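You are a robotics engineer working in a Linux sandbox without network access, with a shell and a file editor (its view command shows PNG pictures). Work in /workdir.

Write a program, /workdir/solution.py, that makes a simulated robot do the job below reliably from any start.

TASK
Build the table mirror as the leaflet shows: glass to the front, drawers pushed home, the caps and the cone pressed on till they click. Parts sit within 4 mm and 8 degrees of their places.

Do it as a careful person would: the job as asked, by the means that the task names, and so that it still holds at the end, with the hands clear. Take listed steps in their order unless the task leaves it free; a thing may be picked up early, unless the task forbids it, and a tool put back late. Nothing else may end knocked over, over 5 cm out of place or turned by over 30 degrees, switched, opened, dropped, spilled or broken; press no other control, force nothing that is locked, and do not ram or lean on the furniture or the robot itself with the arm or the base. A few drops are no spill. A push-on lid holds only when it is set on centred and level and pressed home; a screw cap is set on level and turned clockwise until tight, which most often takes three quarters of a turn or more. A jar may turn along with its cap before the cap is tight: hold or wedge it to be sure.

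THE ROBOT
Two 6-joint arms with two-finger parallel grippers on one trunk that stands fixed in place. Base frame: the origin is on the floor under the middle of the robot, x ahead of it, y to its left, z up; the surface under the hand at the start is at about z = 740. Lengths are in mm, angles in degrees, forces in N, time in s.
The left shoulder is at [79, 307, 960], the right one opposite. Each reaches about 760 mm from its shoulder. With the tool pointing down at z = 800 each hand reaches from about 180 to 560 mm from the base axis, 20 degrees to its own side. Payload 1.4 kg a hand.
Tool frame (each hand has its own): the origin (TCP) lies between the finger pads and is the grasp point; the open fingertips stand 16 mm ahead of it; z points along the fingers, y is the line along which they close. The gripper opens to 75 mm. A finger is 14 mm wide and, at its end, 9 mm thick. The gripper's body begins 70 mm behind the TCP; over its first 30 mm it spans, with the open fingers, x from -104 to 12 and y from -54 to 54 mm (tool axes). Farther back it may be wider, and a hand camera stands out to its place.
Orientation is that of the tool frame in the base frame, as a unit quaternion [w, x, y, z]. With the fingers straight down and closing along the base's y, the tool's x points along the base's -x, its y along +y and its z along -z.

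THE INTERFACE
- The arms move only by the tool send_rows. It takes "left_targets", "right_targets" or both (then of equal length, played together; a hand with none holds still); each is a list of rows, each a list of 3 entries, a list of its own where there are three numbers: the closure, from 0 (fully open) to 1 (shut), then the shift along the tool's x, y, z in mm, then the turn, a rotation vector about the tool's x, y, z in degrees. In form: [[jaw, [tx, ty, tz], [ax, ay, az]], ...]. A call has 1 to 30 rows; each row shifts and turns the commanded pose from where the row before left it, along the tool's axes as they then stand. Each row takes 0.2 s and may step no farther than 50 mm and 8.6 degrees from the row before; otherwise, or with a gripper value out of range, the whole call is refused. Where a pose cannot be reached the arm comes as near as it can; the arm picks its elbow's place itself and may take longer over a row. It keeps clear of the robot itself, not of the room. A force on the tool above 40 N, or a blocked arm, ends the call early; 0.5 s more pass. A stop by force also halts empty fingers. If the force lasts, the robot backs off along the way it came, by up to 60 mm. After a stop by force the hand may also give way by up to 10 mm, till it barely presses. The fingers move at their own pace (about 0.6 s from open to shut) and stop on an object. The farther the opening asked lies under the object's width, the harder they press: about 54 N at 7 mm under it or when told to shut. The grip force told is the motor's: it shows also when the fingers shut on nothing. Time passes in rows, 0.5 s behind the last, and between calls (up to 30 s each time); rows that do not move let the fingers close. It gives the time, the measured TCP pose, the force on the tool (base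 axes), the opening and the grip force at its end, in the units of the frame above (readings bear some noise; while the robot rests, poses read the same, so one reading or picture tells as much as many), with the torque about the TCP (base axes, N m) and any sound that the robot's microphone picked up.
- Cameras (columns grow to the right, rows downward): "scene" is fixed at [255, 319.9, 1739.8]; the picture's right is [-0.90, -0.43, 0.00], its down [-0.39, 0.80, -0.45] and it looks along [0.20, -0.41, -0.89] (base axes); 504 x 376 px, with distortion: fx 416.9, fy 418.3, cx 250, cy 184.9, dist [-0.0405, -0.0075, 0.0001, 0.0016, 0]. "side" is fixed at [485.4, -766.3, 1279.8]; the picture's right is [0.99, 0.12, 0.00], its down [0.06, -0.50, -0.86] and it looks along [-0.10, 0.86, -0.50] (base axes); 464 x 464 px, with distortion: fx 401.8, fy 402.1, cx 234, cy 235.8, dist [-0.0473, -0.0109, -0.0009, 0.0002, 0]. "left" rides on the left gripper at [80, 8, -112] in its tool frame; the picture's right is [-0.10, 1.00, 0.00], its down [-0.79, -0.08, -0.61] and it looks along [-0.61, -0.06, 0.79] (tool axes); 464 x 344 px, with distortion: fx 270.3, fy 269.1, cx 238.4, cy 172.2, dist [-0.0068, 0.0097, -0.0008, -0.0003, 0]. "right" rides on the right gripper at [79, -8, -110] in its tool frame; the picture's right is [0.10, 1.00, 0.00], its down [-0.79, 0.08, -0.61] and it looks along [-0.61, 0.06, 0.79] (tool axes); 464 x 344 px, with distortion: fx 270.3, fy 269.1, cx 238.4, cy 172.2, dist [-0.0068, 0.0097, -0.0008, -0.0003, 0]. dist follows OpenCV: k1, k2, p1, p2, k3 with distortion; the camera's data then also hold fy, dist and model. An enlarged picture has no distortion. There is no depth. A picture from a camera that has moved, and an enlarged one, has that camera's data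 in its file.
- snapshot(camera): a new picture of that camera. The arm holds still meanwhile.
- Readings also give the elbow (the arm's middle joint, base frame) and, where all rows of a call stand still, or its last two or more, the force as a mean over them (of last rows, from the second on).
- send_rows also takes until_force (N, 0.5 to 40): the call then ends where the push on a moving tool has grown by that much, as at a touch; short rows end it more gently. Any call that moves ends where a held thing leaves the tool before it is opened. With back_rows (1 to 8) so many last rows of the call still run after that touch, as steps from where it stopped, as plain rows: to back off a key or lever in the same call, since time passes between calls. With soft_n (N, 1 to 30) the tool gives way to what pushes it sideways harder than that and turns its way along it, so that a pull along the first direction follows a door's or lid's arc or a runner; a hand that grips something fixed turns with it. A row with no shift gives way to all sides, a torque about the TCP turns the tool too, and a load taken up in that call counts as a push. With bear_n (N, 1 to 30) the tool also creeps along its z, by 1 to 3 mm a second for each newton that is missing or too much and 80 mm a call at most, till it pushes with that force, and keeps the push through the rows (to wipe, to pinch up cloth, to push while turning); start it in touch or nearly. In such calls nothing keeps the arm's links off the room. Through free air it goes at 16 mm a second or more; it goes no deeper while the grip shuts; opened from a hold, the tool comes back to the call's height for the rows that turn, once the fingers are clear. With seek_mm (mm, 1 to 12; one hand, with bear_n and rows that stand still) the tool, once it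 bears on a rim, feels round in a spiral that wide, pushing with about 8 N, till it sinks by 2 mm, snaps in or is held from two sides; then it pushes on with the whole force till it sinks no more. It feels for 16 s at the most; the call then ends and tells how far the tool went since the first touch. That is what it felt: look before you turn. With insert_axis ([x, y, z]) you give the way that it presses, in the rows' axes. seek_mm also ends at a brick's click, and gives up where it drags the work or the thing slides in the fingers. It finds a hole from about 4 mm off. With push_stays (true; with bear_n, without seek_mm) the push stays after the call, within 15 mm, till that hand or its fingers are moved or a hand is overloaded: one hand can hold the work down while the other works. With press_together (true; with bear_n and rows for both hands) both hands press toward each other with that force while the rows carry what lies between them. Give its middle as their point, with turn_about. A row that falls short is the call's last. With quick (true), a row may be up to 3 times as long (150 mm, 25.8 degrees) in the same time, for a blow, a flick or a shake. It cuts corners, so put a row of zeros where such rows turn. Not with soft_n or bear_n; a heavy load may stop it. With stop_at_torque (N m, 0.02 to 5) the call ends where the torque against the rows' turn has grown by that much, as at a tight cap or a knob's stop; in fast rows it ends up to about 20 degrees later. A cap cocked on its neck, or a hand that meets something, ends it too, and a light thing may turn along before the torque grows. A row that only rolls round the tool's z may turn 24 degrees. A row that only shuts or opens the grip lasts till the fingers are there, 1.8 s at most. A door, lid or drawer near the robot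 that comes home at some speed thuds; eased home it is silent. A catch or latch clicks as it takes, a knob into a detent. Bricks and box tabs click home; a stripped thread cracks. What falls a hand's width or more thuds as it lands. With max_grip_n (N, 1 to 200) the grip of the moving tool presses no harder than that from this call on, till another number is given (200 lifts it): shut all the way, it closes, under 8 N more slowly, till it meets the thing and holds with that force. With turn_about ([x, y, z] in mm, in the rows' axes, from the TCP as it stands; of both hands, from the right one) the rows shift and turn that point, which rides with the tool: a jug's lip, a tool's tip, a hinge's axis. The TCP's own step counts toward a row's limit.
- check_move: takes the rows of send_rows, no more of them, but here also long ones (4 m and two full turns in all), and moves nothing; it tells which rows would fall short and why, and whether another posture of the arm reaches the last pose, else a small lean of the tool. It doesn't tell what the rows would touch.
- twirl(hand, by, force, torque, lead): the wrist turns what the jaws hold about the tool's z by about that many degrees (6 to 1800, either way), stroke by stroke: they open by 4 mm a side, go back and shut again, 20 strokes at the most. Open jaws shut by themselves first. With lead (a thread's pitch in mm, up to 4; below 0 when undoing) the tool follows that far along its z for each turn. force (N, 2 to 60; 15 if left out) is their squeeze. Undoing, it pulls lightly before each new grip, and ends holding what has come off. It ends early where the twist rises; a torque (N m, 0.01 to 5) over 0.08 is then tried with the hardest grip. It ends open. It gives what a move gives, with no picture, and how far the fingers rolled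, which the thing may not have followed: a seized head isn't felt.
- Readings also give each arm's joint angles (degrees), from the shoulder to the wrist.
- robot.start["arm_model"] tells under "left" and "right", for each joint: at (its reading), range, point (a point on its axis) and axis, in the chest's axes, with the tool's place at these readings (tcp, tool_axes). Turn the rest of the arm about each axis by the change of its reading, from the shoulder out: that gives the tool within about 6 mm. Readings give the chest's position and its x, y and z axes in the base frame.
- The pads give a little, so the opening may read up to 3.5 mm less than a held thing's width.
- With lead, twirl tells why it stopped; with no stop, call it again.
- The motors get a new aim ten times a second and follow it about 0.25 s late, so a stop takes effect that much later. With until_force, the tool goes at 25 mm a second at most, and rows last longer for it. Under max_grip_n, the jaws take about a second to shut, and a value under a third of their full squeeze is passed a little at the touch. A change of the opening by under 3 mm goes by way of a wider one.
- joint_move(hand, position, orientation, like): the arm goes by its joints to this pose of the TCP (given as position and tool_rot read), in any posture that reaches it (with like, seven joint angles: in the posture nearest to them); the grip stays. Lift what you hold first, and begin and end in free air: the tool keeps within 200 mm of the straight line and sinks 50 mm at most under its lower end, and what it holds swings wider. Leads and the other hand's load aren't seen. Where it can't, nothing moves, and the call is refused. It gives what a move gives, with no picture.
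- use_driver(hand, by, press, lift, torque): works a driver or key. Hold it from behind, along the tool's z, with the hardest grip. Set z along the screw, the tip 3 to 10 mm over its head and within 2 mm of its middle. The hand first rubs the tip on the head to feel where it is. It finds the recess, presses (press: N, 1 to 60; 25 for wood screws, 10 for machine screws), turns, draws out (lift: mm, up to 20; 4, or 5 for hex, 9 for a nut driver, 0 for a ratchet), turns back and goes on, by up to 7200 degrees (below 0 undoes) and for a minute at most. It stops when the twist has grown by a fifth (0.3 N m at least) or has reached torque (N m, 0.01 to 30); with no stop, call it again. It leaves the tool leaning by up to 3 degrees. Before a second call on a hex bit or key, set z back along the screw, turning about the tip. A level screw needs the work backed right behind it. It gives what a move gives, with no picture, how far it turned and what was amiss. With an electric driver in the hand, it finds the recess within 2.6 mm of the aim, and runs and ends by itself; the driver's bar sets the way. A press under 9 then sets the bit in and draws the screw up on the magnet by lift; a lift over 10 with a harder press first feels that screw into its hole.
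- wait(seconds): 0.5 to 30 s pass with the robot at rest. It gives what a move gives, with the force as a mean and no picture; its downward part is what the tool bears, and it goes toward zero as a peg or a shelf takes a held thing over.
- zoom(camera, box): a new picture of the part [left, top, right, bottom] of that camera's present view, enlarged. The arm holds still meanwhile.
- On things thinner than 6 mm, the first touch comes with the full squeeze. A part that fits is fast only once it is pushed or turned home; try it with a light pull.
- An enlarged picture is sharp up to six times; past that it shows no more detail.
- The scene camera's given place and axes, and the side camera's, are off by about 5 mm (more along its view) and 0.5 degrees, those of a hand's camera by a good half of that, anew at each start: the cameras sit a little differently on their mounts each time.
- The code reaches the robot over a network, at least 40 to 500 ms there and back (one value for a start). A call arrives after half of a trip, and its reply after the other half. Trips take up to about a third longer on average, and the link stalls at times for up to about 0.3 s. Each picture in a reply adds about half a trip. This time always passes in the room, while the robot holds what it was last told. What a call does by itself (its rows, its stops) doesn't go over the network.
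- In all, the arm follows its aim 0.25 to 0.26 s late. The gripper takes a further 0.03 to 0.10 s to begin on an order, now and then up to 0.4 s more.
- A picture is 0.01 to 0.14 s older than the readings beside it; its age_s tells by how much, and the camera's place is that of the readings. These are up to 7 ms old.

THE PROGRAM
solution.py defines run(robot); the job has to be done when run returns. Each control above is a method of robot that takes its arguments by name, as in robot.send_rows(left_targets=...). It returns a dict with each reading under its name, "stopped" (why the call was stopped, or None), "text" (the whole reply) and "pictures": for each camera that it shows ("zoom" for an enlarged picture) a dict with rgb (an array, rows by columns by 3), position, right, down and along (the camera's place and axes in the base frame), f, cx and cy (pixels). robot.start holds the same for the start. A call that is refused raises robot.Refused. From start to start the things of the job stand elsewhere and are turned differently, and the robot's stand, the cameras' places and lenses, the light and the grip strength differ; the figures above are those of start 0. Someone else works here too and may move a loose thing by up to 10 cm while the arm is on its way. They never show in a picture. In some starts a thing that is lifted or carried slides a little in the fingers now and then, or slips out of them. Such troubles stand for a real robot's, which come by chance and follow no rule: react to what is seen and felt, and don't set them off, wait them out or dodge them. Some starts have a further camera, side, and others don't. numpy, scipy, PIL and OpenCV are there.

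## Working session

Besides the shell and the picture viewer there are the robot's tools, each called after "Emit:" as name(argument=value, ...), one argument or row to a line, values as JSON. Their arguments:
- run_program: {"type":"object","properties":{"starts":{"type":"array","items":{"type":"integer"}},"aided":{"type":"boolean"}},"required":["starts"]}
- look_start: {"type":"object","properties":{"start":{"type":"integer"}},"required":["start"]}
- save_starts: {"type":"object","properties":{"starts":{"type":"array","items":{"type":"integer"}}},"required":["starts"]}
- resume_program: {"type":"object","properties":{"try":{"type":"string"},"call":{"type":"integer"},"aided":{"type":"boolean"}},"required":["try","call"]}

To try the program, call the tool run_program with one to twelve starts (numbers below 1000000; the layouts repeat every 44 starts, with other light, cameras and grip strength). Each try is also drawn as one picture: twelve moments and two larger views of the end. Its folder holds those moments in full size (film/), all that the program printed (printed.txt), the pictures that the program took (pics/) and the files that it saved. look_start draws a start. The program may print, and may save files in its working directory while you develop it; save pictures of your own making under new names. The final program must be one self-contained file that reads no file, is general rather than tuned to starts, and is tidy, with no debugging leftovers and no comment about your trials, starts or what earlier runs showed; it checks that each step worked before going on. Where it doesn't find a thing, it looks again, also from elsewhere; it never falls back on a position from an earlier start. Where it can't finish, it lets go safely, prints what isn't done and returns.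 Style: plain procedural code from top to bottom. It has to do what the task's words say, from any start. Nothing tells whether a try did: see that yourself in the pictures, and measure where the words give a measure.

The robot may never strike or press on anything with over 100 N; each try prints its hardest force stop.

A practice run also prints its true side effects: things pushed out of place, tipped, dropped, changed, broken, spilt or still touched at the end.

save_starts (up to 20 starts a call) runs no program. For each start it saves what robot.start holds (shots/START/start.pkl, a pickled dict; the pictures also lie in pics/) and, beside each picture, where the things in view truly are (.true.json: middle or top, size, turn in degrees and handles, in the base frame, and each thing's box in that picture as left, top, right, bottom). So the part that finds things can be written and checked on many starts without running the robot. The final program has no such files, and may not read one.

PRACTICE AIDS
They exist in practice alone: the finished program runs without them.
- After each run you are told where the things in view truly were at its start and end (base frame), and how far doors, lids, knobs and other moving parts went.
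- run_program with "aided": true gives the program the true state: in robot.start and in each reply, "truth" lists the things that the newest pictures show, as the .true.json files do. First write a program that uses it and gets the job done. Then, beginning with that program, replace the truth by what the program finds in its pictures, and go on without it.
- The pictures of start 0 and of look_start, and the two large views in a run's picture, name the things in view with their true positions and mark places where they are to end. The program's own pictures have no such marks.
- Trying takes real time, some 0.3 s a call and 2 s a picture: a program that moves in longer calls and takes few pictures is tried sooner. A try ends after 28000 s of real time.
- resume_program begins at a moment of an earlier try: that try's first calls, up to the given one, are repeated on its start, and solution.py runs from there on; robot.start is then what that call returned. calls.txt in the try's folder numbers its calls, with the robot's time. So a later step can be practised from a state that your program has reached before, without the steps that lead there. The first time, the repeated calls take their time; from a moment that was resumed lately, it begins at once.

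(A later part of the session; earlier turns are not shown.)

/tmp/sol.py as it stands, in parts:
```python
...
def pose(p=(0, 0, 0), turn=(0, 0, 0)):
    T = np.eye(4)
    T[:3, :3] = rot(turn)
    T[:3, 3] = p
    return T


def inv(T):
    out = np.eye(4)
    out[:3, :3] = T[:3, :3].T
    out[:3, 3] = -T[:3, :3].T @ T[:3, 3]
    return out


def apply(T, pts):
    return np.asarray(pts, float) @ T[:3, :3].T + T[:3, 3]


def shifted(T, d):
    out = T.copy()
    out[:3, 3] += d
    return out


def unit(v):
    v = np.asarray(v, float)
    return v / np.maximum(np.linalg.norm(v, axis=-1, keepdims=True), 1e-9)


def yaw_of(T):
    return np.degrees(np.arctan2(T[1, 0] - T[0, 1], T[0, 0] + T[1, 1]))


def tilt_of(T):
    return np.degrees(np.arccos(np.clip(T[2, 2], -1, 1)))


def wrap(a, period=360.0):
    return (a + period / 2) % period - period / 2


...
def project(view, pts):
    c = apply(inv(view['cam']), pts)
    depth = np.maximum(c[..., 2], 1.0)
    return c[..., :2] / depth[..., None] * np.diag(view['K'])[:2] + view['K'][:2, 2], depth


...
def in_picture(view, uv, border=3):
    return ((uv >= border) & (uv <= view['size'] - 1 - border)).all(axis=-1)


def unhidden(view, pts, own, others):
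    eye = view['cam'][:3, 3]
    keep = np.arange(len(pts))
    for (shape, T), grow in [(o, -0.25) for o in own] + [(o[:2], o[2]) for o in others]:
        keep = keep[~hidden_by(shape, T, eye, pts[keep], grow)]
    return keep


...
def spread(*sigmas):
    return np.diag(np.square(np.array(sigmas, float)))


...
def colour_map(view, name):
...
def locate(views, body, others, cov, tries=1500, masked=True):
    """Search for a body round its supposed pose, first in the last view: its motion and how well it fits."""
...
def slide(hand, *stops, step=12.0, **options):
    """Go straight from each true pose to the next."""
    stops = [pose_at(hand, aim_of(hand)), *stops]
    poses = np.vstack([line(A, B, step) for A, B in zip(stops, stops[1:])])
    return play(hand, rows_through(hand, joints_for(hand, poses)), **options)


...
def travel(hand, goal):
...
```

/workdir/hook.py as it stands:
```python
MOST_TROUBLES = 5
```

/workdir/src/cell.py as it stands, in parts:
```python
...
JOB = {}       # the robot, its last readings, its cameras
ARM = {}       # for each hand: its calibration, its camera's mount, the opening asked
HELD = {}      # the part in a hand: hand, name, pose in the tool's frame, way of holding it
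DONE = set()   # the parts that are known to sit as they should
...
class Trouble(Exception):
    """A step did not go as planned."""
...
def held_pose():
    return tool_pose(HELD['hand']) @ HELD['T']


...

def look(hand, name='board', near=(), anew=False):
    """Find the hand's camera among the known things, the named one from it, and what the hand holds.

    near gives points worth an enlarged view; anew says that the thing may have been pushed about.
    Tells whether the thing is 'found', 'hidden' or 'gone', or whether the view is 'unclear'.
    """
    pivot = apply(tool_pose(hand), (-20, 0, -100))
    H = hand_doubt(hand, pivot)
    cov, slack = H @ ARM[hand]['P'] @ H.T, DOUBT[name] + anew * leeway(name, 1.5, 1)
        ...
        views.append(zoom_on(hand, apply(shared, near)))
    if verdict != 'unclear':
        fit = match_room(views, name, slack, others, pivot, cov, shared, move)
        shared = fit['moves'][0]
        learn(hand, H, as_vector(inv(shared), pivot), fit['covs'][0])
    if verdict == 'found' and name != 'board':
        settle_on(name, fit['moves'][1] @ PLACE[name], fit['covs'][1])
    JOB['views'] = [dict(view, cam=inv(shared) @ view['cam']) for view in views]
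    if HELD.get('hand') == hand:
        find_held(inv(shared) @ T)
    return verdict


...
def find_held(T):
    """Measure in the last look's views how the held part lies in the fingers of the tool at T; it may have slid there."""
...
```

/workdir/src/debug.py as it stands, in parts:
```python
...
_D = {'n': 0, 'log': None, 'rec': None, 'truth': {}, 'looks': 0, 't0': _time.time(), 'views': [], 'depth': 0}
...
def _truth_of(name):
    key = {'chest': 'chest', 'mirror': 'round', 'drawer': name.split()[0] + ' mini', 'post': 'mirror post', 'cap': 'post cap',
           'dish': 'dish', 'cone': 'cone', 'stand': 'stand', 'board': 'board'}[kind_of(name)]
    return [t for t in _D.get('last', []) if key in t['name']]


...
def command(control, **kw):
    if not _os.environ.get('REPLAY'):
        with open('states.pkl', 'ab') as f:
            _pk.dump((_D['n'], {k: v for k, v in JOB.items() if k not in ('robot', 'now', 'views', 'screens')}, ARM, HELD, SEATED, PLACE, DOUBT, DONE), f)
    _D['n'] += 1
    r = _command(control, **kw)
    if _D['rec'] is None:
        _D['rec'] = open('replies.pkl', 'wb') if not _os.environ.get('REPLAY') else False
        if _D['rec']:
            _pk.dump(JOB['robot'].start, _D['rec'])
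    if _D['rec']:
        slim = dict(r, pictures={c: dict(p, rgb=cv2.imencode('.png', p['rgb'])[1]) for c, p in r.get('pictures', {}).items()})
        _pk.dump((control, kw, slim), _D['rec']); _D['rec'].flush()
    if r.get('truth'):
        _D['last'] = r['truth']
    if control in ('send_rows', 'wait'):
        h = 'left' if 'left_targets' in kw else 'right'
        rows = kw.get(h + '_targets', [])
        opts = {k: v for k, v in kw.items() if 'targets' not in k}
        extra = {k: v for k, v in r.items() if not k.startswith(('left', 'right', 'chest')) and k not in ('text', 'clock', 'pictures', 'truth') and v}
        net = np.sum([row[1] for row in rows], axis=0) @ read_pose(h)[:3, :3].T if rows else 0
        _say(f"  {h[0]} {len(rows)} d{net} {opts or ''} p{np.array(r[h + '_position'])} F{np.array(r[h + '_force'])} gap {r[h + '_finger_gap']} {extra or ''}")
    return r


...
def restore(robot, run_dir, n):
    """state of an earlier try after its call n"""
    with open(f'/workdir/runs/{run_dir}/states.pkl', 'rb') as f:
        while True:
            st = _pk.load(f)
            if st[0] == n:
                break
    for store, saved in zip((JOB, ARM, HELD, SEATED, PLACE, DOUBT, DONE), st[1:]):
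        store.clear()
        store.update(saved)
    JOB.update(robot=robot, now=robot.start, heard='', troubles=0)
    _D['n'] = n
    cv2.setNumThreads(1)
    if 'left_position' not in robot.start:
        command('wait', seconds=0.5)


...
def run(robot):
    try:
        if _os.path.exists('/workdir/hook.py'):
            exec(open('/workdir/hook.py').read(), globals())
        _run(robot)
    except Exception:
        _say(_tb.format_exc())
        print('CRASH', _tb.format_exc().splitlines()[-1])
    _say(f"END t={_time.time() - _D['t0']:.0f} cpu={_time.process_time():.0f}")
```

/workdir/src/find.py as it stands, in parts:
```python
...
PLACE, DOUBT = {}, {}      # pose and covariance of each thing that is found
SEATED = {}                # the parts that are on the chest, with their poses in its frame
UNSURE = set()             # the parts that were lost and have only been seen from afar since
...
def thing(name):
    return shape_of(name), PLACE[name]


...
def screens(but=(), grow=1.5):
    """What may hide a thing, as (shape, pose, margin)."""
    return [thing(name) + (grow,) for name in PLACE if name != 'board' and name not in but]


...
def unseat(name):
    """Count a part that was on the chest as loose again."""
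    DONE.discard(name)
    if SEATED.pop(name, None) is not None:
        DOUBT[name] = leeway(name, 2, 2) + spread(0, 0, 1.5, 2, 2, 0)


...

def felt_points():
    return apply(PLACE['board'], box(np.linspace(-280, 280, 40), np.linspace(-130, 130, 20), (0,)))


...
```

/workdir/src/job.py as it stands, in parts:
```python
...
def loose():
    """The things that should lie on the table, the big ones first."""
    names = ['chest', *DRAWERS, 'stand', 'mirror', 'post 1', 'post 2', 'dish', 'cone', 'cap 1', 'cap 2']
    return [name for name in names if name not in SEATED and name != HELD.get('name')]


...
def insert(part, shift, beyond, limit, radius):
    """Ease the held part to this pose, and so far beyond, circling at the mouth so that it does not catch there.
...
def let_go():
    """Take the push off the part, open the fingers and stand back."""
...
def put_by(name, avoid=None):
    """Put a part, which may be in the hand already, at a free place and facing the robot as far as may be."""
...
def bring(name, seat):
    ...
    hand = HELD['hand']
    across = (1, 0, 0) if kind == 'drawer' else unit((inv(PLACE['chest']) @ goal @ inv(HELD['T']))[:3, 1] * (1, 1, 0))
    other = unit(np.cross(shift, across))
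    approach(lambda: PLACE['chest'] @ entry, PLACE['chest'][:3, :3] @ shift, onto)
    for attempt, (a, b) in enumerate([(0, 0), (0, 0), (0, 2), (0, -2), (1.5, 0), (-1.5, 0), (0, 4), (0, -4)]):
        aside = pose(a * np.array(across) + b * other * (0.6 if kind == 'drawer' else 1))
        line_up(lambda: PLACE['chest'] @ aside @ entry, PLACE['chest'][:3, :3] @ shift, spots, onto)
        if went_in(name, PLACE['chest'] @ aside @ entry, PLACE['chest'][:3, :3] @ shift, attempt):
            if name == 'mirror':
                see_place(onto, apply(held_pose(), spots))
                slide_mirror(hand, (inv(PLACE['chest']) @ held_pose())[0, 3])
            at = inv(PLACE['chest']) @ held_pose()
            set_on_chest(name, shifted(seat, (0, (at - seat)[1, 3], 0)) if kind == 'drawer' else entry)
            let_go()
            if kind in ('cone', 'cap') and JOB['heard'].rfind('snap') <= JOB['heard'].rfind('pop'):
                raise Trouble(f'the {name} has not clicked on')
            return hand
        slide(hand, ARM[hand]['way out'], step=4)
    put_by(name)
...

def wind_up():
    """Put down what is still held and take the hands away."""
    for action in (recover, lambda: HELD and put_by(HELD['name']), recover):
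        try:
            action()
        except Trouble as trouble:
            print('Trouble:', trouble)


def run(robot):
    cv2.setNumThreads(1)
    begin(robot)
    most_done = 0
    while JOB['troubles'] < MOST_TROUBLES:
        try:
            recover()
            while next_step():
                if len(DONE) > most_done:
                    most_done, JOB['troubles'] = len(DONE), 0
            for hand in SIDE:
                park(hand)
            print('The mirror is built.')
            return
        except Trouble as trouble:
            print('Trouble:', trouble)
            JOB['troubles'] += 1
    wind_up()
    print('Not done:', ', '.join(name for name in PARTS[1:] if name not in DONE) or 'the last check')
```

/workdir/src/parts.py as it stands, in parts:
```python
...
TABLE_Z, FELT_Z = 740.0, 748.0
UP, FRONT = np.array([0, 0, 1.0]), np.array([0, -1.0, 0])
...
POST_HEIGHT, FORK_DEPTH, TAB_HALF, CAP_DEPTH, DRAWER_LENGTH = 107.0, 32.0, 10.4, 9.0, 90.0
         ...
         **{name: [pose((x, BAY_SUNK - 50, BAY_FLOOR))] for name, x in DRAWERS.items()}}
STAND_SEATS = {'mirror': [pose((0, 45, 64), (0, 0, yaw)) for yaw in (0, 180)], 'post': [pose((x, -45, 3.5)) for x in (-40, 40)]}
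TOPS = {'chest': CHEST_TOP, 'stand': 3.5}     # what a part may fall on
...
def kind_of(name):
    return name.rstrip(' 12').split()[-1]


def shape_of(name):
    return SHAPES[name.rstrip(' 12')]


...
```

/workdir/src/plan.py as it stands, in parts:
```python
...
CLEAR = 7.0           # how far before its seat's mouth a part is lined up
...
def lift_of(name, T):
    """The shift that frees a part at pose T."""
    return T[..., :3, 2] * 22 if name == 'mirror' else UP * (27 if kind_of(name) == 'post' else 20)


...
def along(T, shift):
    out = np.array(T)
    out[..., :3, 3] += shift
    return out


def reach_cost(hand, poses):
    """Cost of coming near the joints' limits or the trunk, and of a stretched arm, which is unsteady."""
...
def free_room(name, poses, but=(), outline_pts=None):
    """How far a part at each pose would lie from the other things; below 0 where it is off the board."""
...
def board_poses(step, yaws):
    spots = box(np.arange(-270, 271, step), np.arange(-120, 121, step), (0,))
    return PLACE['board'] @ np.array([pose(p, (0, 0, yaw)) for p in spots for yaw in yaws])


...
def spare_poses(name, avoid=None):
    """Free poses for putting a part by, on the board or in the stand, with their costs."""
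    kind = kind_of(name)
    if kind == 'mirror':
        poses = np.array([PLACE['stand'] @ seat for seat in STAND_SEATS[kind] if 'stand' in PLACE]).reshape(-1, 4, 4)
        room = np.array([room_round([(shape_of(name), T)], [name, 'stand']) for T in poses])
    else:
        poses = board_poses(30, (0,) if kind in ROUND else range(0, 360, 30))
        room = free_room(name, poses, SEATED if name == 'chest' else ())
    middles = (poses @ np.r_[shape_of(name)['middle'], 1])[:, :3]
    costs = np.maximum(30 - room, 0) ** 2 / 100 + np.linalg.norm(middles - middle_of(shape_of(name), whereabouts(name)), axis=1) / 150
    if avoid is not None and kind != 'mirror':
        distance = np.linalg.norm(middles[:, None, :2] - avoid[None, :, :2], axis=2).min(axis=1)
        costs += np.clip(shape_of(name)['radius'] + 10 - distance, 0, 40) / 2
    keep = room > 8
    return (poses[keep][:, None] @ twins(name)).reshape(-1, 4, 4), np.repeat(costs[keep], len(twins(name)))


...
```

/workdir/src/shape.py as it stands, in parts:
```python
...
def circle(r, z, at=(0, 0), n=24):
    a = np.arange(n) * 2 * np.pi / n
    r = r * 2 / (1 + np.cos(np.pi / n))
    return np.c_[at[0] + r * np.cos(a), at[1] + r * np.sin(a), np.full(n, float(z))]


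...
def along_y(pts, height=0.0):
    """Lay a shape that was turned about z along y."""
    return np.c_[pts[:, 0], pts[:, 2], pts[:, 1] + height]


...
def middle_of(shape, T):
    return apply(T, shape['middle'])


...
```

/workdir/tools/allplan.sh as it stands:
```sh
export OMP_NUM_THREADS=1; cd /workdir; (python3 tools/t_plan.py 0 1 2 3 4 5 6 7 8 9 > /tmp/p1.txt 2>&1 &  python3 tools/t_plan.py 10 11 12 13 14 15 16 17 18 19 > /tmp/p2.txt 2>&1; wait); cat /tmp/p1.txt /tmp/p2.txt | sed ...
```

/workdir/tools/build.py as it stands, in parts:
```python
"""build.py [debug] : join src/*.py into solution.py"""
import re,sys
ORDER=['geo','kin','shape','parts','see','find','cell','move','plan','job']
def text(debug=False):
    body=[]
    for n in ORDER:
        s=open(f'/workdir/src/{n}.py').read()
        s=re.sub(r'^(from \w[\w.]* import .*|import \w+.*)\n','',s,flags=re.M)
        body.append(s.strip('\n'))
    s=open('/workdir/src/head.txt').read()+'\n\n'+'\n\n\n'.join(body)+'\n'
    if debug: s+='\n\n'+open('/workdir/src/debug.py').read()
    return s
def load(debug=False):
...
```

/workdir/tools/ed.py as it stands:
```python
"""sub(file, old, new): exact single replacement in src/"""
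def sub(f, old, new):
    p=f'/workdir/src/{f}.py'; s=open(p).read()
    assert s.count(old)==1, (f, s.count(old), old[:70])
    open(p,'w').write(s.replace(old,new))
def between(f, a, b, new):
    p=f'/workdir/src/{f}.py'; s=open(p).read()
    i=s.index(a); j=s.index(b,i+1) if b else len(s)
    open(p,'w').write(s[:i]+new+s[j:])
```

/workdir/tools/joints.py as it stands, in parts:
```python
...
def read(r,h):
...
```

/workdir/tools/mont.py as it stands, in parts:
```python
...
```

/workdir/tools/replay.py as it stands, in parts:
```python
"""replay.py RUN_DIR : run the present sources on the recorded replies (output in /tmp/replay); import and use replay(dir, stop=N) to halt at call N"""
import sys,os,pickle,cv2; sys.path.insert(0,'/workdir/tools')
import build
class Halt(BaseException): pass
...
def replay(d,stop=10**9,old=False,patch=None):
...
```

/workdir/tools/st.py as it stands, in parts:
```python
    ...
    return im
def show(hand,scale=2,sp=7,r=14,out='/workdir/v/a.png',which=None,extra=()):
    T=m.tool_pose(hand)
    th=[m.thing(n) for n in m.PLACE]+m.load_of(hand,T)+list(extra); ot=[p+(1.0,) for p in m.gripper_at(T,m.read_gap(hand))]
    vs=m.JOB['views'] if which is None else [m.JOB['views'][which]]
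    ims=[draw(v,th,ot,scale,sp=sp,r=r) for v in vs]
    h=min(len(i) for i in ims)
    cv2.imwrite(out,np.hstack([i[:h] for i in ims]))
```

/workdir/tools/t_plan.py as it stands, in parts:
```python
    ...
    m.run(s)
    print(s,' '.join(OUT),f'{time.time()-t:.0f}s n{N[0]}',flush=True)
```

```bash
cd /workdir; cat > tools/t_survey.py <<'EOF'
"""t_survey.py RUN... : first survey of recorded runs with the present sources"""
import sys,os,time; sys.path.insert(0,'/workdir/tools')
import replay, numpy as np
def patch(m):
    def calibrate(hand): raise replay.Halt('')
    m.calibrate=calibrate
    m.print=lambda *a:print(*a)
for run in sys.argv[1:]:
    t=time.time()
    os.chdir('/workdir')
    if os.path.exists('/workdir/hook.py'): pass
    m,r=replay.replay('/workdir/runs/'+run,patch=patch)
    tr=r.start['truth']; m._D['last']=tr
    out=[]; errs={}
    for n in m.loose():
        if n not in m.PLACE: out.append(n+' MISSING'); continue
        mid=m.middle_of(*m.thing(n)); ts=m._truth_of(n)
        if not ts: continue
        t0=min(ts,key=lambda t:np.linalg.norm(t['centre']-mid))
        errs[n]=(mid-t0['centre'])[:2]
    c=np.median(list(errs.values()),axis=0)
    print(run,f'{time.time()-t:.0f}s',' '.join(f"{n[:4]}:{np.linalg.norm(e-c):.0f}"+(f"t{m.tilt_of(m.PLACE[n]):.0f}" if m.tilt_of(m.PLACE[n])>2 else '') for n,e in errs.items()),*out,'mirror rel',round(m.wrap(m.yaw_of(m.PLACE['mirror'])-m.yaw_of(m.PLACE['stand']))) if 'mirror' in m.PLACE and 'stand' in m.PLACE else None,flush=True)
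EOF
export OMP_NUM_THREADS=1; (python3 tools/t_survey.py 025_start10 025_start11 025_start12 025_start2 025_start4 025_start6 025_start7 025_start9 > /tmp/a1.txt 2>&1 & python3 tools/t_survey.py 026_start1 026_start13 026_start14 026_start15 026_start16 026_start17 026_start18 026_start3 > /tmp/a2.txt 2>&1; wait); grep -v '^$' /tmp/a1.txt /tmp/a2.txt -h
```

```text
Traceback (most recent call last):
  File "/tmp/sol.py", line 2661, in run
    _run(robot)
    ~~~~^^^^^^^
  File "/tmp/sol.py", line 2431, in run
    begin(robot)
    ~~~~~^^^^^^^
  File "/tmp/sol.py", line 1020, in begin
    command('wait', seconds=0.5)
    ~~~~~~~^^^^^^^^^^^^^^^^^^^^^
  File "/tmp/sol.py", line 2509, in command
    _say(f"  {h[0]} {len(rows)} d{net} {opts or ''} p{np.array(r[h + '_position'])} F{np.array(r[h + '_force'])} gap {r[h + '_finger_gap']} {extra or ''}")
    ~~~~^^^^^^^^^^^^^^^^^^^^^^^^^^^^^^^^^^^^^^^^^^^^^^^^^^^^^^^^^^^^^^^^^^^^^^^^^^^^^^^^^^^^^^^^^^^^^^^^^^^^^^^^^^^^^^^^^^^^^^^^^^^^^^^^^^^^^^^^^^^^^^^^^^^
  File "/tmp/sol.py", line 2459, in _say
    print(f"[{_D['n']}]", *a, file=_D['log'], flush=True)
    ~~~~~^^^^^^^^^^^^^^^^^^^^^^^^^^^^^^^^^^^^^^^^^^^^^^^^
TypeError: patch.<locals>.<lambda>() got an unexpected keyword argument 'file'
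During handling of the above exception, another exception occurred:
Traceback (most recent call last):
  File "/workdir/tools/t_survey.py", line 12, in <module>
    m,r=replay.replay('/workdir/runs/'+run,patch=patch)
        ~~~~~~~~~~~~~^^^^^^^^^^^^^^^^^^^^^^^^^^^^^^^^^^
  File "/workdir/tools/replay.py", line 25, in replay
    try: m.run(r)
         ~~~~~^^^
  File "/tmp/sol.py", line 2663, in run
    _say(_tb.format_exc())
    ~~~~^^^^^^^^^^^^^^^^^^
  File "/tmp/sol.py", line 2459, in _say
    print(f"[{_D['n']}]", *a, file=_D['log'], flush=True)
    ~~~~~^^^^^^^^^^^^^^^^^^^^^^^^^^^^^^^^^^^^^^^^^^^^^^^^
TypeError: patch.<locals>.<lambda>() got an unexpected keyword argument 'file'
Traceback (most recent call last):
  File "/tmp/sol.py", line 2661, in run
    _run(robot)
    ~~~~^^^^^^^
  File "/tmp/sol.py", line 2431, in run
    begin(robot)
    ~~~~~^^^^^^^
  File "/tmp/sol.py", line 1020, in begin
    command('wait', seconds=0.5)
    ~~~~~~~^^^^^^^^^^^^^^^^^^^^^
  File "/tmp/sol.py", line 2509, in command
    _say(f"  {h[0]} {len(rows)} d{net} {opts or ''} p{np.array(r[h + '_position'])} F{np.array(r[h + '_force'])} gap {r[h + '_finger_gap']} {extra or ''}")
    ~~~~^^^^^^^^^^^^^^^^^^^^^^^^^^^^^^^^^^^^^^^^^^^^^^^^^^^^^^^^^^^^^^^^^^^^^^^^^^^^^^^^^^^^^^^^^^^^^^^^^^^^^^^^^^^^^^^^^^^^^^^^^^^^^^^^^^^^^^^^^^^^^^^^^^^
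  File "/tmp/sol.py", line 2459, in _say
    print(f"[{_D['n']}]", *a, file=_D['log'], flush=True)
    ~~~~~^^^^^^^^^^^^^^^^^^^^^^^^^^^^^^^^^^^^^^^^^^^^^^^^
TypeError: patch.<locals>.<lambda>() got an unexpected keyword argument 'file'
During handling of the above exception, another exception occurred:
Traceback (most recent call last):
  File "/workdir/tools/t_survey.py", line 12, in <module>
    m,r=replay.replay('/workdir/runs/'+run,patch=patch)
        ~~~~~~~~~~~~~^^^^^^^^^^^^^^^^^^^^^^^^^^^^^^^^^^
  File "/workdir/tools/replay.py", line 25, in replay
    try: m.run(r)
         ~~~~~^^^
  File "/tmp/sol.py", line 2663, in run
    _say(_tb.format_exc())
    ~~~~^^^^^^^^^^^^^^^^^^
  File "/tmp/sol.py", line 2459, in _say
    print(f"[{_D['n']}]", *a, file=_D['log'], flush=True)
    ~~~~~^^^^^^^^^^^^^^^^^^^^^^^^^^^^^^^^^^^^^^^^^^^^^^^^
TypeError: patch.<locals>.<lambda>() got an unexpected keyword argument 'file'
```

```bash
cd /workdir; sed -i '/m.print=/d' tools/t_survey.py
export OMP_NUM_THREADS=1; (python3 tools/t_survey.py 025_start10 025_start11 025_start12 025_start2 025_start4 025_start6 025_start7 025_start9 > /tmp/a1.txt 2>&1 & python3 tools/t_survey.py 026_start1 026_start13 026_start14 026_start15 026_start16 026_start17 026_start18 026_start3 > /tmp/a2.txt 2>&1; wait); grep -v '^$' /tmp/a1.txt /tmp/a2.txt -h | cut -c1-200 | head -40
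```

```text
025_start10 5s ches:0 gree:1 pink:1 purp:4 stan:1 mirr:2t2 post:1 post:0 dish:1 cone:0 cap :0 cap :0 mirror rel 0
025_start11 5s ches:2 gree:3 pink:3 purp:2 mirr:1 post:1 post:1 dish:1 cone:1 cap :1 cap :1 mirror rel 0
025_start12 5s ches:0 gree:3 pink:2 purp:0 stan:1 mirr:2 post:3 post:1 dish:1 cone:2 cap :1 cap :1 mirror rel 0
025_start2 6s ches:1 gree:2 pink:2 purp:1 stan:1 mirr:1 post:1 post:2t3 dish:2 cone:1 cap :1 cap :1 mirror rel 0
025_start4 6s ches:0 gree:2 pink:2 purp:1 stan:2 mirr:1t2 post:1t3 post:2t4 dish:1t21 cone:2 cap :1 cap :1 mirror rel 0
025_start6 6s ches:1 gree:2 pink:2 purp:1 stan:1 mirr:2t2 post:1 post:2t2 dish:1t10 cone:0 cap :0 cap :0 mirror rel 1
025_start7 5s ches:3t6 gree:3 pink:2 purp:1 stan:1 mirr:2 post:1t3 post:1 dish:1 cone:0 cap :1 cap :0 mirror rel 0
025_start9 4s ches:0t6 gree:1 pink:2 purp:2 stan:1 mirr:2 post:1t2 post:0t2 dish:2 cone:0 cap :0 cap :0 mirror rel 0
026_start1 5s ches:1 gree:2 pink:2 purp:1 stan:1 mirr:1 post:1 post:2t5 dish:0 cone:1 cap :1 cap :1 mirror rel 0
026_start13 5s ches:0 gree:3 pink:5t8 purp:3 stan:0 mirr:1t2 post:1t4 post:0t3 dish:3t10 cone:1 cap :1 cap :2 mirror rel 0
026_start14 6s ches:1 gree:4 pink:2t4 purp:1 stan:2 mirr:3 post:1 post:0 dish:2t22 cone:1 cap :0 cap :0 mirror rel 0
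026_start15 5s ches:1 gree:1 pink:1 purp:0 stan:1 mirr:2 post:2t2 post:1t6 dish:2 cone:1 cap :0 cap :1 mirror rel 180
026_start16 5s ches:1 gree:1 pink:0 purp:1 stan:1 mirr:1 post:1 post:0t3 dish:3t10 cone:1 cap :0 cap :1 mirror rel 0
026_start17 5s ches:3 gree:2t3 pink:2 purp:2 stan:1 mirr:1 post:1 post:1 dish:1 cone:1 cap :1 cap :1 mirror rel 0
026_start18 4s ches:1 gree:3 pink:2 purp:1 stan:2 mirr:2 post:1 post:0 dish:1t7 cone:0 cap :1 cap :1 mirror rel 0
026_start3 5s ches:2t6 gree:2 pink:2 purp:1 stan:2 mirr:1 post:1 post:1 dish:1 cone:2 cap :2 cap :3 mirror rel -180
```

```bash
cd /workdir; cat > /tmp/t1.py <<'EOF'
import sys,os,time; sys.path.insert(0,'/workdir/tools')
import replay, numpy as np, cv2
from mont import mont
V=[]
def patch(m):
    def calibrate(hand): raise replay.Halt('')
    m.calibrate=calibrate
    ts=m.take_stock
    def take_stock(view,names):
        V.append(view); return ts(view,names)
    m.take_stock=take_stock
ims=[]
for run in sys.argv[1:]:
    os.chdir('/workdir'); V.clear()
    m,r=replay.replay('/workdir/runs/'+run,patch=patch)
    v=V[0]
    out=[]
    for seat in m.STAND_SEATS['mirror']:
        T=m.PLACE['stand']@seat
        f=m.locate([v],[(m.shape_of('mirror'),T)],m.screens(['mirror']),m.spread(1.5,1.5,.5,2,2,2),600)
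        out.append(f"{f['score']:.2f} sh {f['share']:.2f} col {f['colour']:.2f} am {f['amount']:.0f}")
    T=m.PLACE['stand']@m.STAND_SEATS['mirror'][0]
    print(run,out,'facing',round(float(-T[:3,1]@m.unit(v['cam'][:3,3]-T[:3,3])),2))
    u,w=m.project(v,T[:3,3])[0].astype(int)
    ims.append(cv2.resize(np.pad(v['rgb'],((100,100),(100,100),(0,0)))[w+20:w+180,u+10:u+190,::-1],None,fx=1.6,fy=1.6))
cv2.imwrite('/workdir/v/a.png',np.vstack([np.hstack(ims[:4]),np.hstack(ims[4:])]))
EOF
OMP_NUM_THREADS=1 python3 /tmp/t1.py 026_start15 026_start3 026_start1 026_start13 026_start14 026_start16 026_start17 026_start18 | grep -v '^$'
```

```text
026_start15 ['0.75 sh 0.78 col 0.94 am 70', '0.77 sh 0.80 col 0.95 am 68'] facing 0.09
026_start3 ['0.59 sh 0.74 col 0.70 am 68', '0.55 sh 0.66 col 0.78 am 90'] facing -0.26
026_start1 ['0.74 sh 0.80 col 0.88 am 120', '0.44 sh 0.80 col 0.35 am 96'] facing 0.41
026_start13 ['0.72 sh 0.77 col 0.90 am 106', '0.75 sh 0.78 col 0.93 am 85'] facing 0.19
026_start14 ['0.66 sh 0.74 col 0.84 am 102', '0.39 sh 0.79 col 0.27 am 79'] facing 0.33
026_start16 ['0.76 sh 0.80 col 0.93 am 70', '0.72 sh 0.76 col 0.94 am 71'] facing 0.03
026_start17 ['0.83 sh 0.86 col 0.94 am 68', '0.81 sh 0.86 col 0.92 am 68'] facing -0.06
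026_start18 ['0.67 sh 0.75 col 0.85 am 97', '0.38 sh 0.75 col 0.29 am 78'] facing 0.24
```

View /workdir/v/a.png

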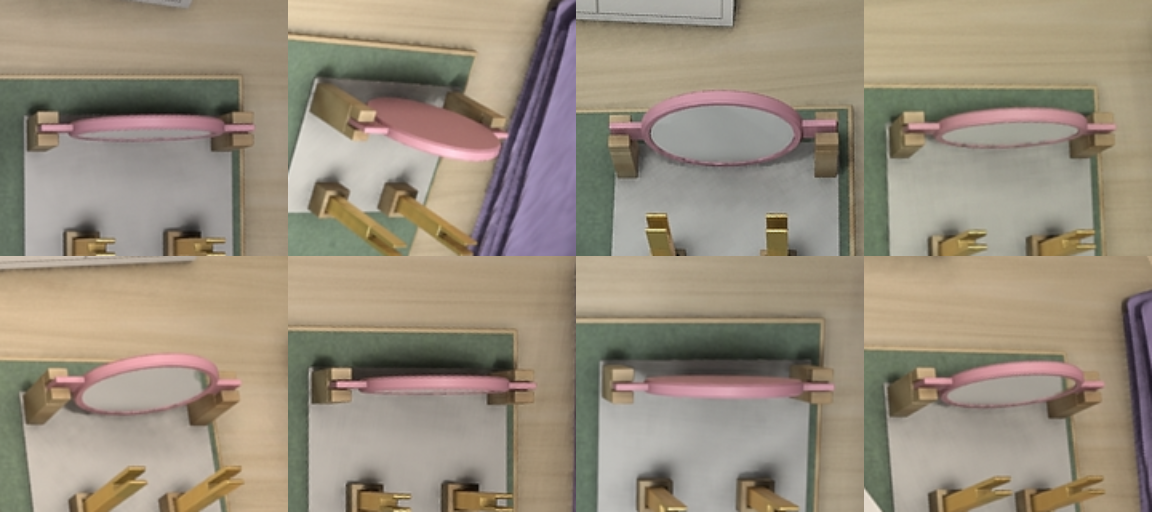

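```bash
cd /workdir; cat > /tmp/e.py <<'EOF'
import sys; sys.path.insert(0,'tools')
from ed import *
sub('parts',"STAND_SEATS = {'mirror': [pose((0, 45, 64), (0, 0, yaw)) for yaw in (0, 180)], 'post'","ABOUT = pose(turn=(0, 0, 180))\nSTAND_SEATS = {'mirror': [pose((0, 45, 64))], 'post'")
sub('plan',"poses = np.array([PLACE['stand'] @ seat for seat in STAND_SEATS[kind] if 'stand' in PLACE]).reshape(-1, 4, 4)",
 "poses = np.array([PLACE['stand'] @ STAND_SEATS[kind][0] @ turn for turn in (np.eye(4), ABOUT) if 'stand' in PLACE]).reshape(-1, 4, 4)")
sub('plan',"""    return T[..., :3, 2] * 22 if name == 'mirror' else UP * (27 if kind_of(name) == 'post' else 20)""",
"""    if name == 'mirror':
        return T[..., :3, 2] * np.where(T[..., 2, 3:] > FELT_Z + 100, FORK_DEPTH + CLEAR, 22)
    return UP * (27 if kind_of(name) == 'post' else 20)""")
sub('find',"def felt_points():",'''def check_glass(view, others):
    """Turn the mirror's pose about if the view shows its painted back where the glass should be."""
    T = PLACE['mirror']
    pts = apply(T, along_y(np.vstack([circle(r, -5) for r in (20, 40)])))
    pts = pts[in_picture(view, project(view, pts)[0])]
    u, v = project(view, pts[unhidden(view, pts, [], others + screens(['mirror']))])[0].round().astype(int).T
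    if len(u) > 20 and unit(T - view['cam'])[:3, 3] @ T[:3, 1] > 0.4 and colour_map(view, 'rose')[v, u].mean() > 0.75:
        PLACE['mirror'] = T @ ABOUT
        unseat('mirror')


def felt_points():'''.replace("unit(T - view['cam'])[:3, 3]","unit((T - view['cam'])[:3, 3])"))
sub('cell',"""    if HELD.get('hand') == hand:
        find_held(inv(shared) @ T)
""","""    if verdict == 'found' and 'mirror' in PLACE:
        check_glass(JOB['views'][0], others)
    if HELD.get('hand') == hand:
        find_held(inv(shared) @ T)
""")
EOF
python3 /tmp/e.py; grep -n "SEATED\[name\]" src/job.py
```

```text
327:            at, score, plain = measure(name, SEATED[name], spread(*PLAY[kind_of(name)]))
336:            set_on_chest(name, SEATED[name] if at is None else settled(name, at))
454:    at, score, _ = measure(name, SEATED[name], spread(0.8, 5, 1.5, 3, 0.4, 0.8))
473:    out = max((home - SEATED[name])[1, 3], 0)
524:    taken = [SEATED[name][0, 3] for name in DONE if kind_of(name) == kind]
533:    if name == HELD.get('name') or (name in SEATED and gap_between(SEATED[name], seat)[0] < 60):
```

```bash
cd /workdir; cat > /tmp/e.py <<'EOF'
import sys; sys.path.insert(0,'tools')
from ed import *
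s=open('src/find.py').read()
i=s.index('def check_glass'); j=s.index('def felt_points')
f=s[i:j].replace("        unseat('mirror')\n","        unseat('mirror')\n        raise Trouble('the mirror faces the other way')\n")
open('src/find.py','w').write(s[:i]+s[j:])
sub('cell',"def look(hand, name='board'",f+"def look(hand, name='board'")
between('job','def wind_up():','def run(robot):','''def lay_down():
    """Lower what is held, however it lies in the fingers, on to the freest place in reach, and let go of it."""
    hand, name = HELD['hand'], HELD['name']
    corners = apply(held_pose(), shape_of(name)['corners'])
    parts = np.array([shifted(held_pose(), spot - np.r_[corners.mean(axis=0)[:2], corners[:, 2].min()])
                      for spot in board_poses(20, (0,))[:, :3, 3]])
    tools = parts @ inv(HELD['T'])
    T = tools[(reach_cost(hand, [tools, along(tools, 30 * UP)]) - np.minimum(free_room(name, parts), 50)).argmin()]
    travel(hand, shifted(T, 30 * UP))
    slide(hand, shifted(T, -2 * UP), step=3, until_force=8)
    let_go()


def wind_up():
    """Put down what is still held and take the hands away."""
    for action in (recover, lambda: HELD and put_by(HELD['name']), lambda: HELD and lay_down(), recover):
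        try:
            action()
        except Trouble as trouble:
            print('Trouble:', trouble)


''')
sub('debug',"PLACE, DOUBT, DONE), f)","PLACE, DOUBT, DONE, UNSURE), f)")
sub('debug',"zip((JOB, ARM, HELD, SEATED, PLACE, DOUBT, DONE), st[1:])","zip((JOB, ARM, HELD, SEATED, PLACE, DOUBT, DONE, UNSURE), st[1:])")
EOF
python3 /tmp/e.py; python3 tools/build.py debug; sh tools/allplan.sh
```

```text
0 dish:Lp12c2 > ches:Rp12c5 >@(448,-86,-129) purp:Lp30c1 /l[.3,.4] gree:Lp30c0 /r[-.6,.2] pink:Lp30c2 /r[-.6,.2] cone:Rp12c0 dish:Lp22c0 post:Rp24c0 post:Rp24c0 mirr:Rp15l5c2 cap :Rp37c1 cap :Rp22c0 OK 18s n436
1 dish:Lp22c2 > ches:Lp12c8 >@(461,79,-95) pink:Lp24c0 /r[-.5,.4] gree:Lp18c5 /r[-.5,.4] purp:Lp15c1 > purp:Lp18c2 /r[-.3,.4] cone:Lp12c0 dish:Lp12c0 post:Lp24c0 post:Rp24c0 mirr:Rp45l0c0 cap :Lp22c0 cap :Lp22c0 OK 14s n457
2 ches:Rp12c6 >@(480,9,-93) pink:Lp30c0 /r[-.3,.2] gree:Lp30c1 /r[-.5,.4] purp:Lp30c0 /r[-.0,.3] cone:Rp12c0 dish:Lp44c2 post:Rp48c1 post:Rp24c0 mirr:Rp45l5c1 cap :Rp22c0 cap :Lp30c1 OK 9s n409
3 dish:Lp12c2 > ches:Lp24c13 >@(463,2,-92) pink:Lp24c0 /r[-.3,.4] gree:Lp15c2 > gree:Lp30c1 /r[-.6,.2] purp:Lp15c1 > purp:Lp24c2 /r[-.0,.3] cone:Rp12c0 dish:Lp12c0 post:Lp36c1 post:Rp24c0 mirr:Rp45l0c0 cap :Rp22c0 cap :Lp22c0 OK 11s n471
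4 purp:Lp24c2 /l[.3,.4] pink:Lp30c0 /l[-.3,.4] gree:Lp24c1 /l[-.3,.4] cone:Rp12c0 dish:Lp30c1 post:Lp36c1 post:Rp24c0 mirr:Rp30l0c0 cap :Rp12c0 cap :Lp22c1 OK 15s n386
5 dish:Lp12c2 > ches:Lp12c11 >@(469,45,-91) pink:Lp30c2 /r[-.3,.4] gree:Lp15c2 > gree:Lp30c1 /r[-.6,.2] purp:Lp15c0 > purp:Rp30c0 /l[.3,.4] cone:Rp12c0 dish:Lp12c0 post:Lp24c0 post:Rp24c0 mirr:Rp45l0c0 cap :Rp30c1 cap :Lp22c0 OK 12s n475
6 dish:Lp12c2 > ches:Lp12c3 >@(484,42,-94) pink:Lp24c1 /r[-.5,.4] purp:Lp30c2 /r[-.0,.3] gree:Lp30c1 /r[-.5,.4] cone:Rp12c0 dish:Lp12c0 post:Lp36c1 post:Rp24c0 mirr:Rp45l0c1 cap :Rp30c1 cap :Lp30c1 OK 10s n431
7 ches:Lp24c7 >@(477,48,-90) pink:Lp30c0 /r[-.3,.4] purp:Lp18c4 /r[-.3,.4] gree:Lp18c4 /r[-.6,.2] cone:Rp12c0 dish:Lp12c0 post:Lp36c1 post:Rp24c0 mirr:Rp56l0c1 cap :Rp30c1 cap :Lp22c0 OK 11s n409
8 ches:Rp12c5 >@(485,-62,-89) purp:Rp24c1 /l[.5,.4] gree:Lp24c2 /r[-.3,.2] pink:Lp15c0 > pink:Lp30c0 /r[-.3,.2] cone:Rp12c0 dish:Lp37c1 post:Rp36c1 post:Rp24c0 mirr:Rp-30l5c1 cap :Rp22c1 cap :Rp30c1 OK 14s n434
9 ches:Lp12c11 >@(485,-1,-91) pink:Lp15c2 > pink:Lp30c0 /r[-.3,.4] gree:Lp18c4 /r[-.6,.2] purp:Lp18c3 /r[-.0,.3] cone:Rp12c0 dish:Lp12c0 post:Lp48c1 post:Rp24c0 mirr:Rp45l0c1 cap :Rp22c1 cap :Lp30c1 OK 14s n430
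10 dish:Lp12c3 > ches:Lp36c12 >@(473,54,-90) purp:Lp30c0 /r[-.0,.3] gree:Lp15c1 > gree:Lp24c1 /r[-.6,.2] pink:Lp30c3 /r[-.6,.2] cone:Rp12c0 dish:Lp12c0 post:Lp48c1 post:Rp24c0 mirr:Rp45l5c2 cap :Rp30c1 cap :Lp22c0 OK 17s n453
11 ches:Lp12c9 >@(502,16,28) ches:Lp12c8 >@(471,-19,-92) pink:Lp30c0 /r[-.3,.2] gree:Lp30c1 /r[-.3,.4] purp:Lp30c0 /r[-.0,.3] cone:Rp12c0 dish:Rp37c2 post:Rp36c1 post:Rp24c0 mirr:Rp45l12c5 cap :Rp44c1 cap :Rp37c1 OK 13s n431
12 ches:Rp12c10 >@(463,-96,-90) pink:Lp24c0 /r[-.3,.2] gree:Lp24c2 /r[-.3,.2] purp:Rp24c1 /l[.5,.4] cone:Rp12c0 dish:Lp30c1 post:Rp24c0 post:Rp24c0 mirr:Rp30l15c8 cap :Rp44c1 cap :Rp22c0 OK 11s n420
13 dish:Lp12c1 > ches:Rp12c19 >@(410,65,-142) purp:Lp15c1 > purp:Lp30c0 /l[-.0,.3] pink:Lp30c3 > pink:Lp24c1 /r[-.6,.2] gree:Lp15c0 > gree:Lp30c0 /l[-.3,.4] cone:Rp12c0 dish:Lp12c0 post:Lp24c0 post:Rp24c0 mirr:Rp30l0c0 cap :Rp12c0 cap :Lp22c0 OK 18s n501
14 ches:Rp24c13 >@(452,-75,-119) pink:Lp15c3 > pink:Lp30c2 /r[-.3,.2] purp:Lp18c4 /r[-.3,.2] gree:Lp30c0 /r[-.6,.2] cone:Rp12c0 dish:Lp37c1 post:Rp24c0 post:Rp24c0 mirr:Rp30l9c2 cap :Rp44c1 cap :Rp30c1 OK 18s n436
15 ches:Lp24c5 >@(496,86,-89) pink:Lp30c0 /r[-.3,.4] purp:Lp24c2 /r[-.3,.4] gree:Lp24c1 /r[-.5,.4] cone:Lp22c1 dish:Lp12c0 post:Lp24c1 post:Rp36c1 mirr:Rp56l0c1 cap :Lp30c1 cap :Lp22c1 OK 10s n408
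16 dish:Rp22c3 > ches:Rp12c21 >@(397,39,-90) purp:Lp-12c8 > purp:Rp12c7 /l[.3,.0] gree:Lp-12c7 > gree:Rp12c7 /l[.3,.0] pink:Lp15c7 > pink:Lp12c7 /r[-.3,.0] cone:Rp-5c8 dish:Lp12c0 post:Lp24c0 post:Rp24c0 mirr:Rp30l0c0 cap :Rp-12c1 cap :Lp-12c1 [Trouble: the left hand has no free way] OK 26s n507
17 dish:Rp12c7 > ches:Lp24c5 >@(452,-60,-130) pink:Lp30c0 /r[-.6,.2] purp:Lp30c2 /r[-.3,.2] gree:Lp30c0 /r[-.6,.2] cone:Rp12c0 dish:Rp22c4 post:Rp24c0 post:Rp24c0 mirr:Rp30l5c1 cap :Rp37c1 cap :Rp30c1 OK 25s n438
18 ches:Rp12c5 >@(443,-100,-129) purp:Lp24c1 /l[.3,.4] gree:Lp30c0 /r[-.6,.2] pink:Lp30c4 /r[-.6,.2] cone:Rp12c0 dish:Rp37c3 post:Rp24c0 post:Rp24c0 mirr:Rp15l5c1 cap :Rp44c1 cap :Rp22c0 OK 17s n412
19 ches:Rp12c17 >@(469,28,-90) pink:Lp30c2 > pink:Rp30c0 /l[.0,.3] purp:Lp15c1 > purp:Lp30c0 /r[-.3,.4] gree:Lp15c0 > gree:Lp30c0 /r[-.6,.2] cone:Rp12c0 dish:Lp12c0 post:Lp36c1 post:Rp24c0 mirr:Rp45l0c0 cap :Rp22c1 cap :Lp22c0 OK 13s n475
```

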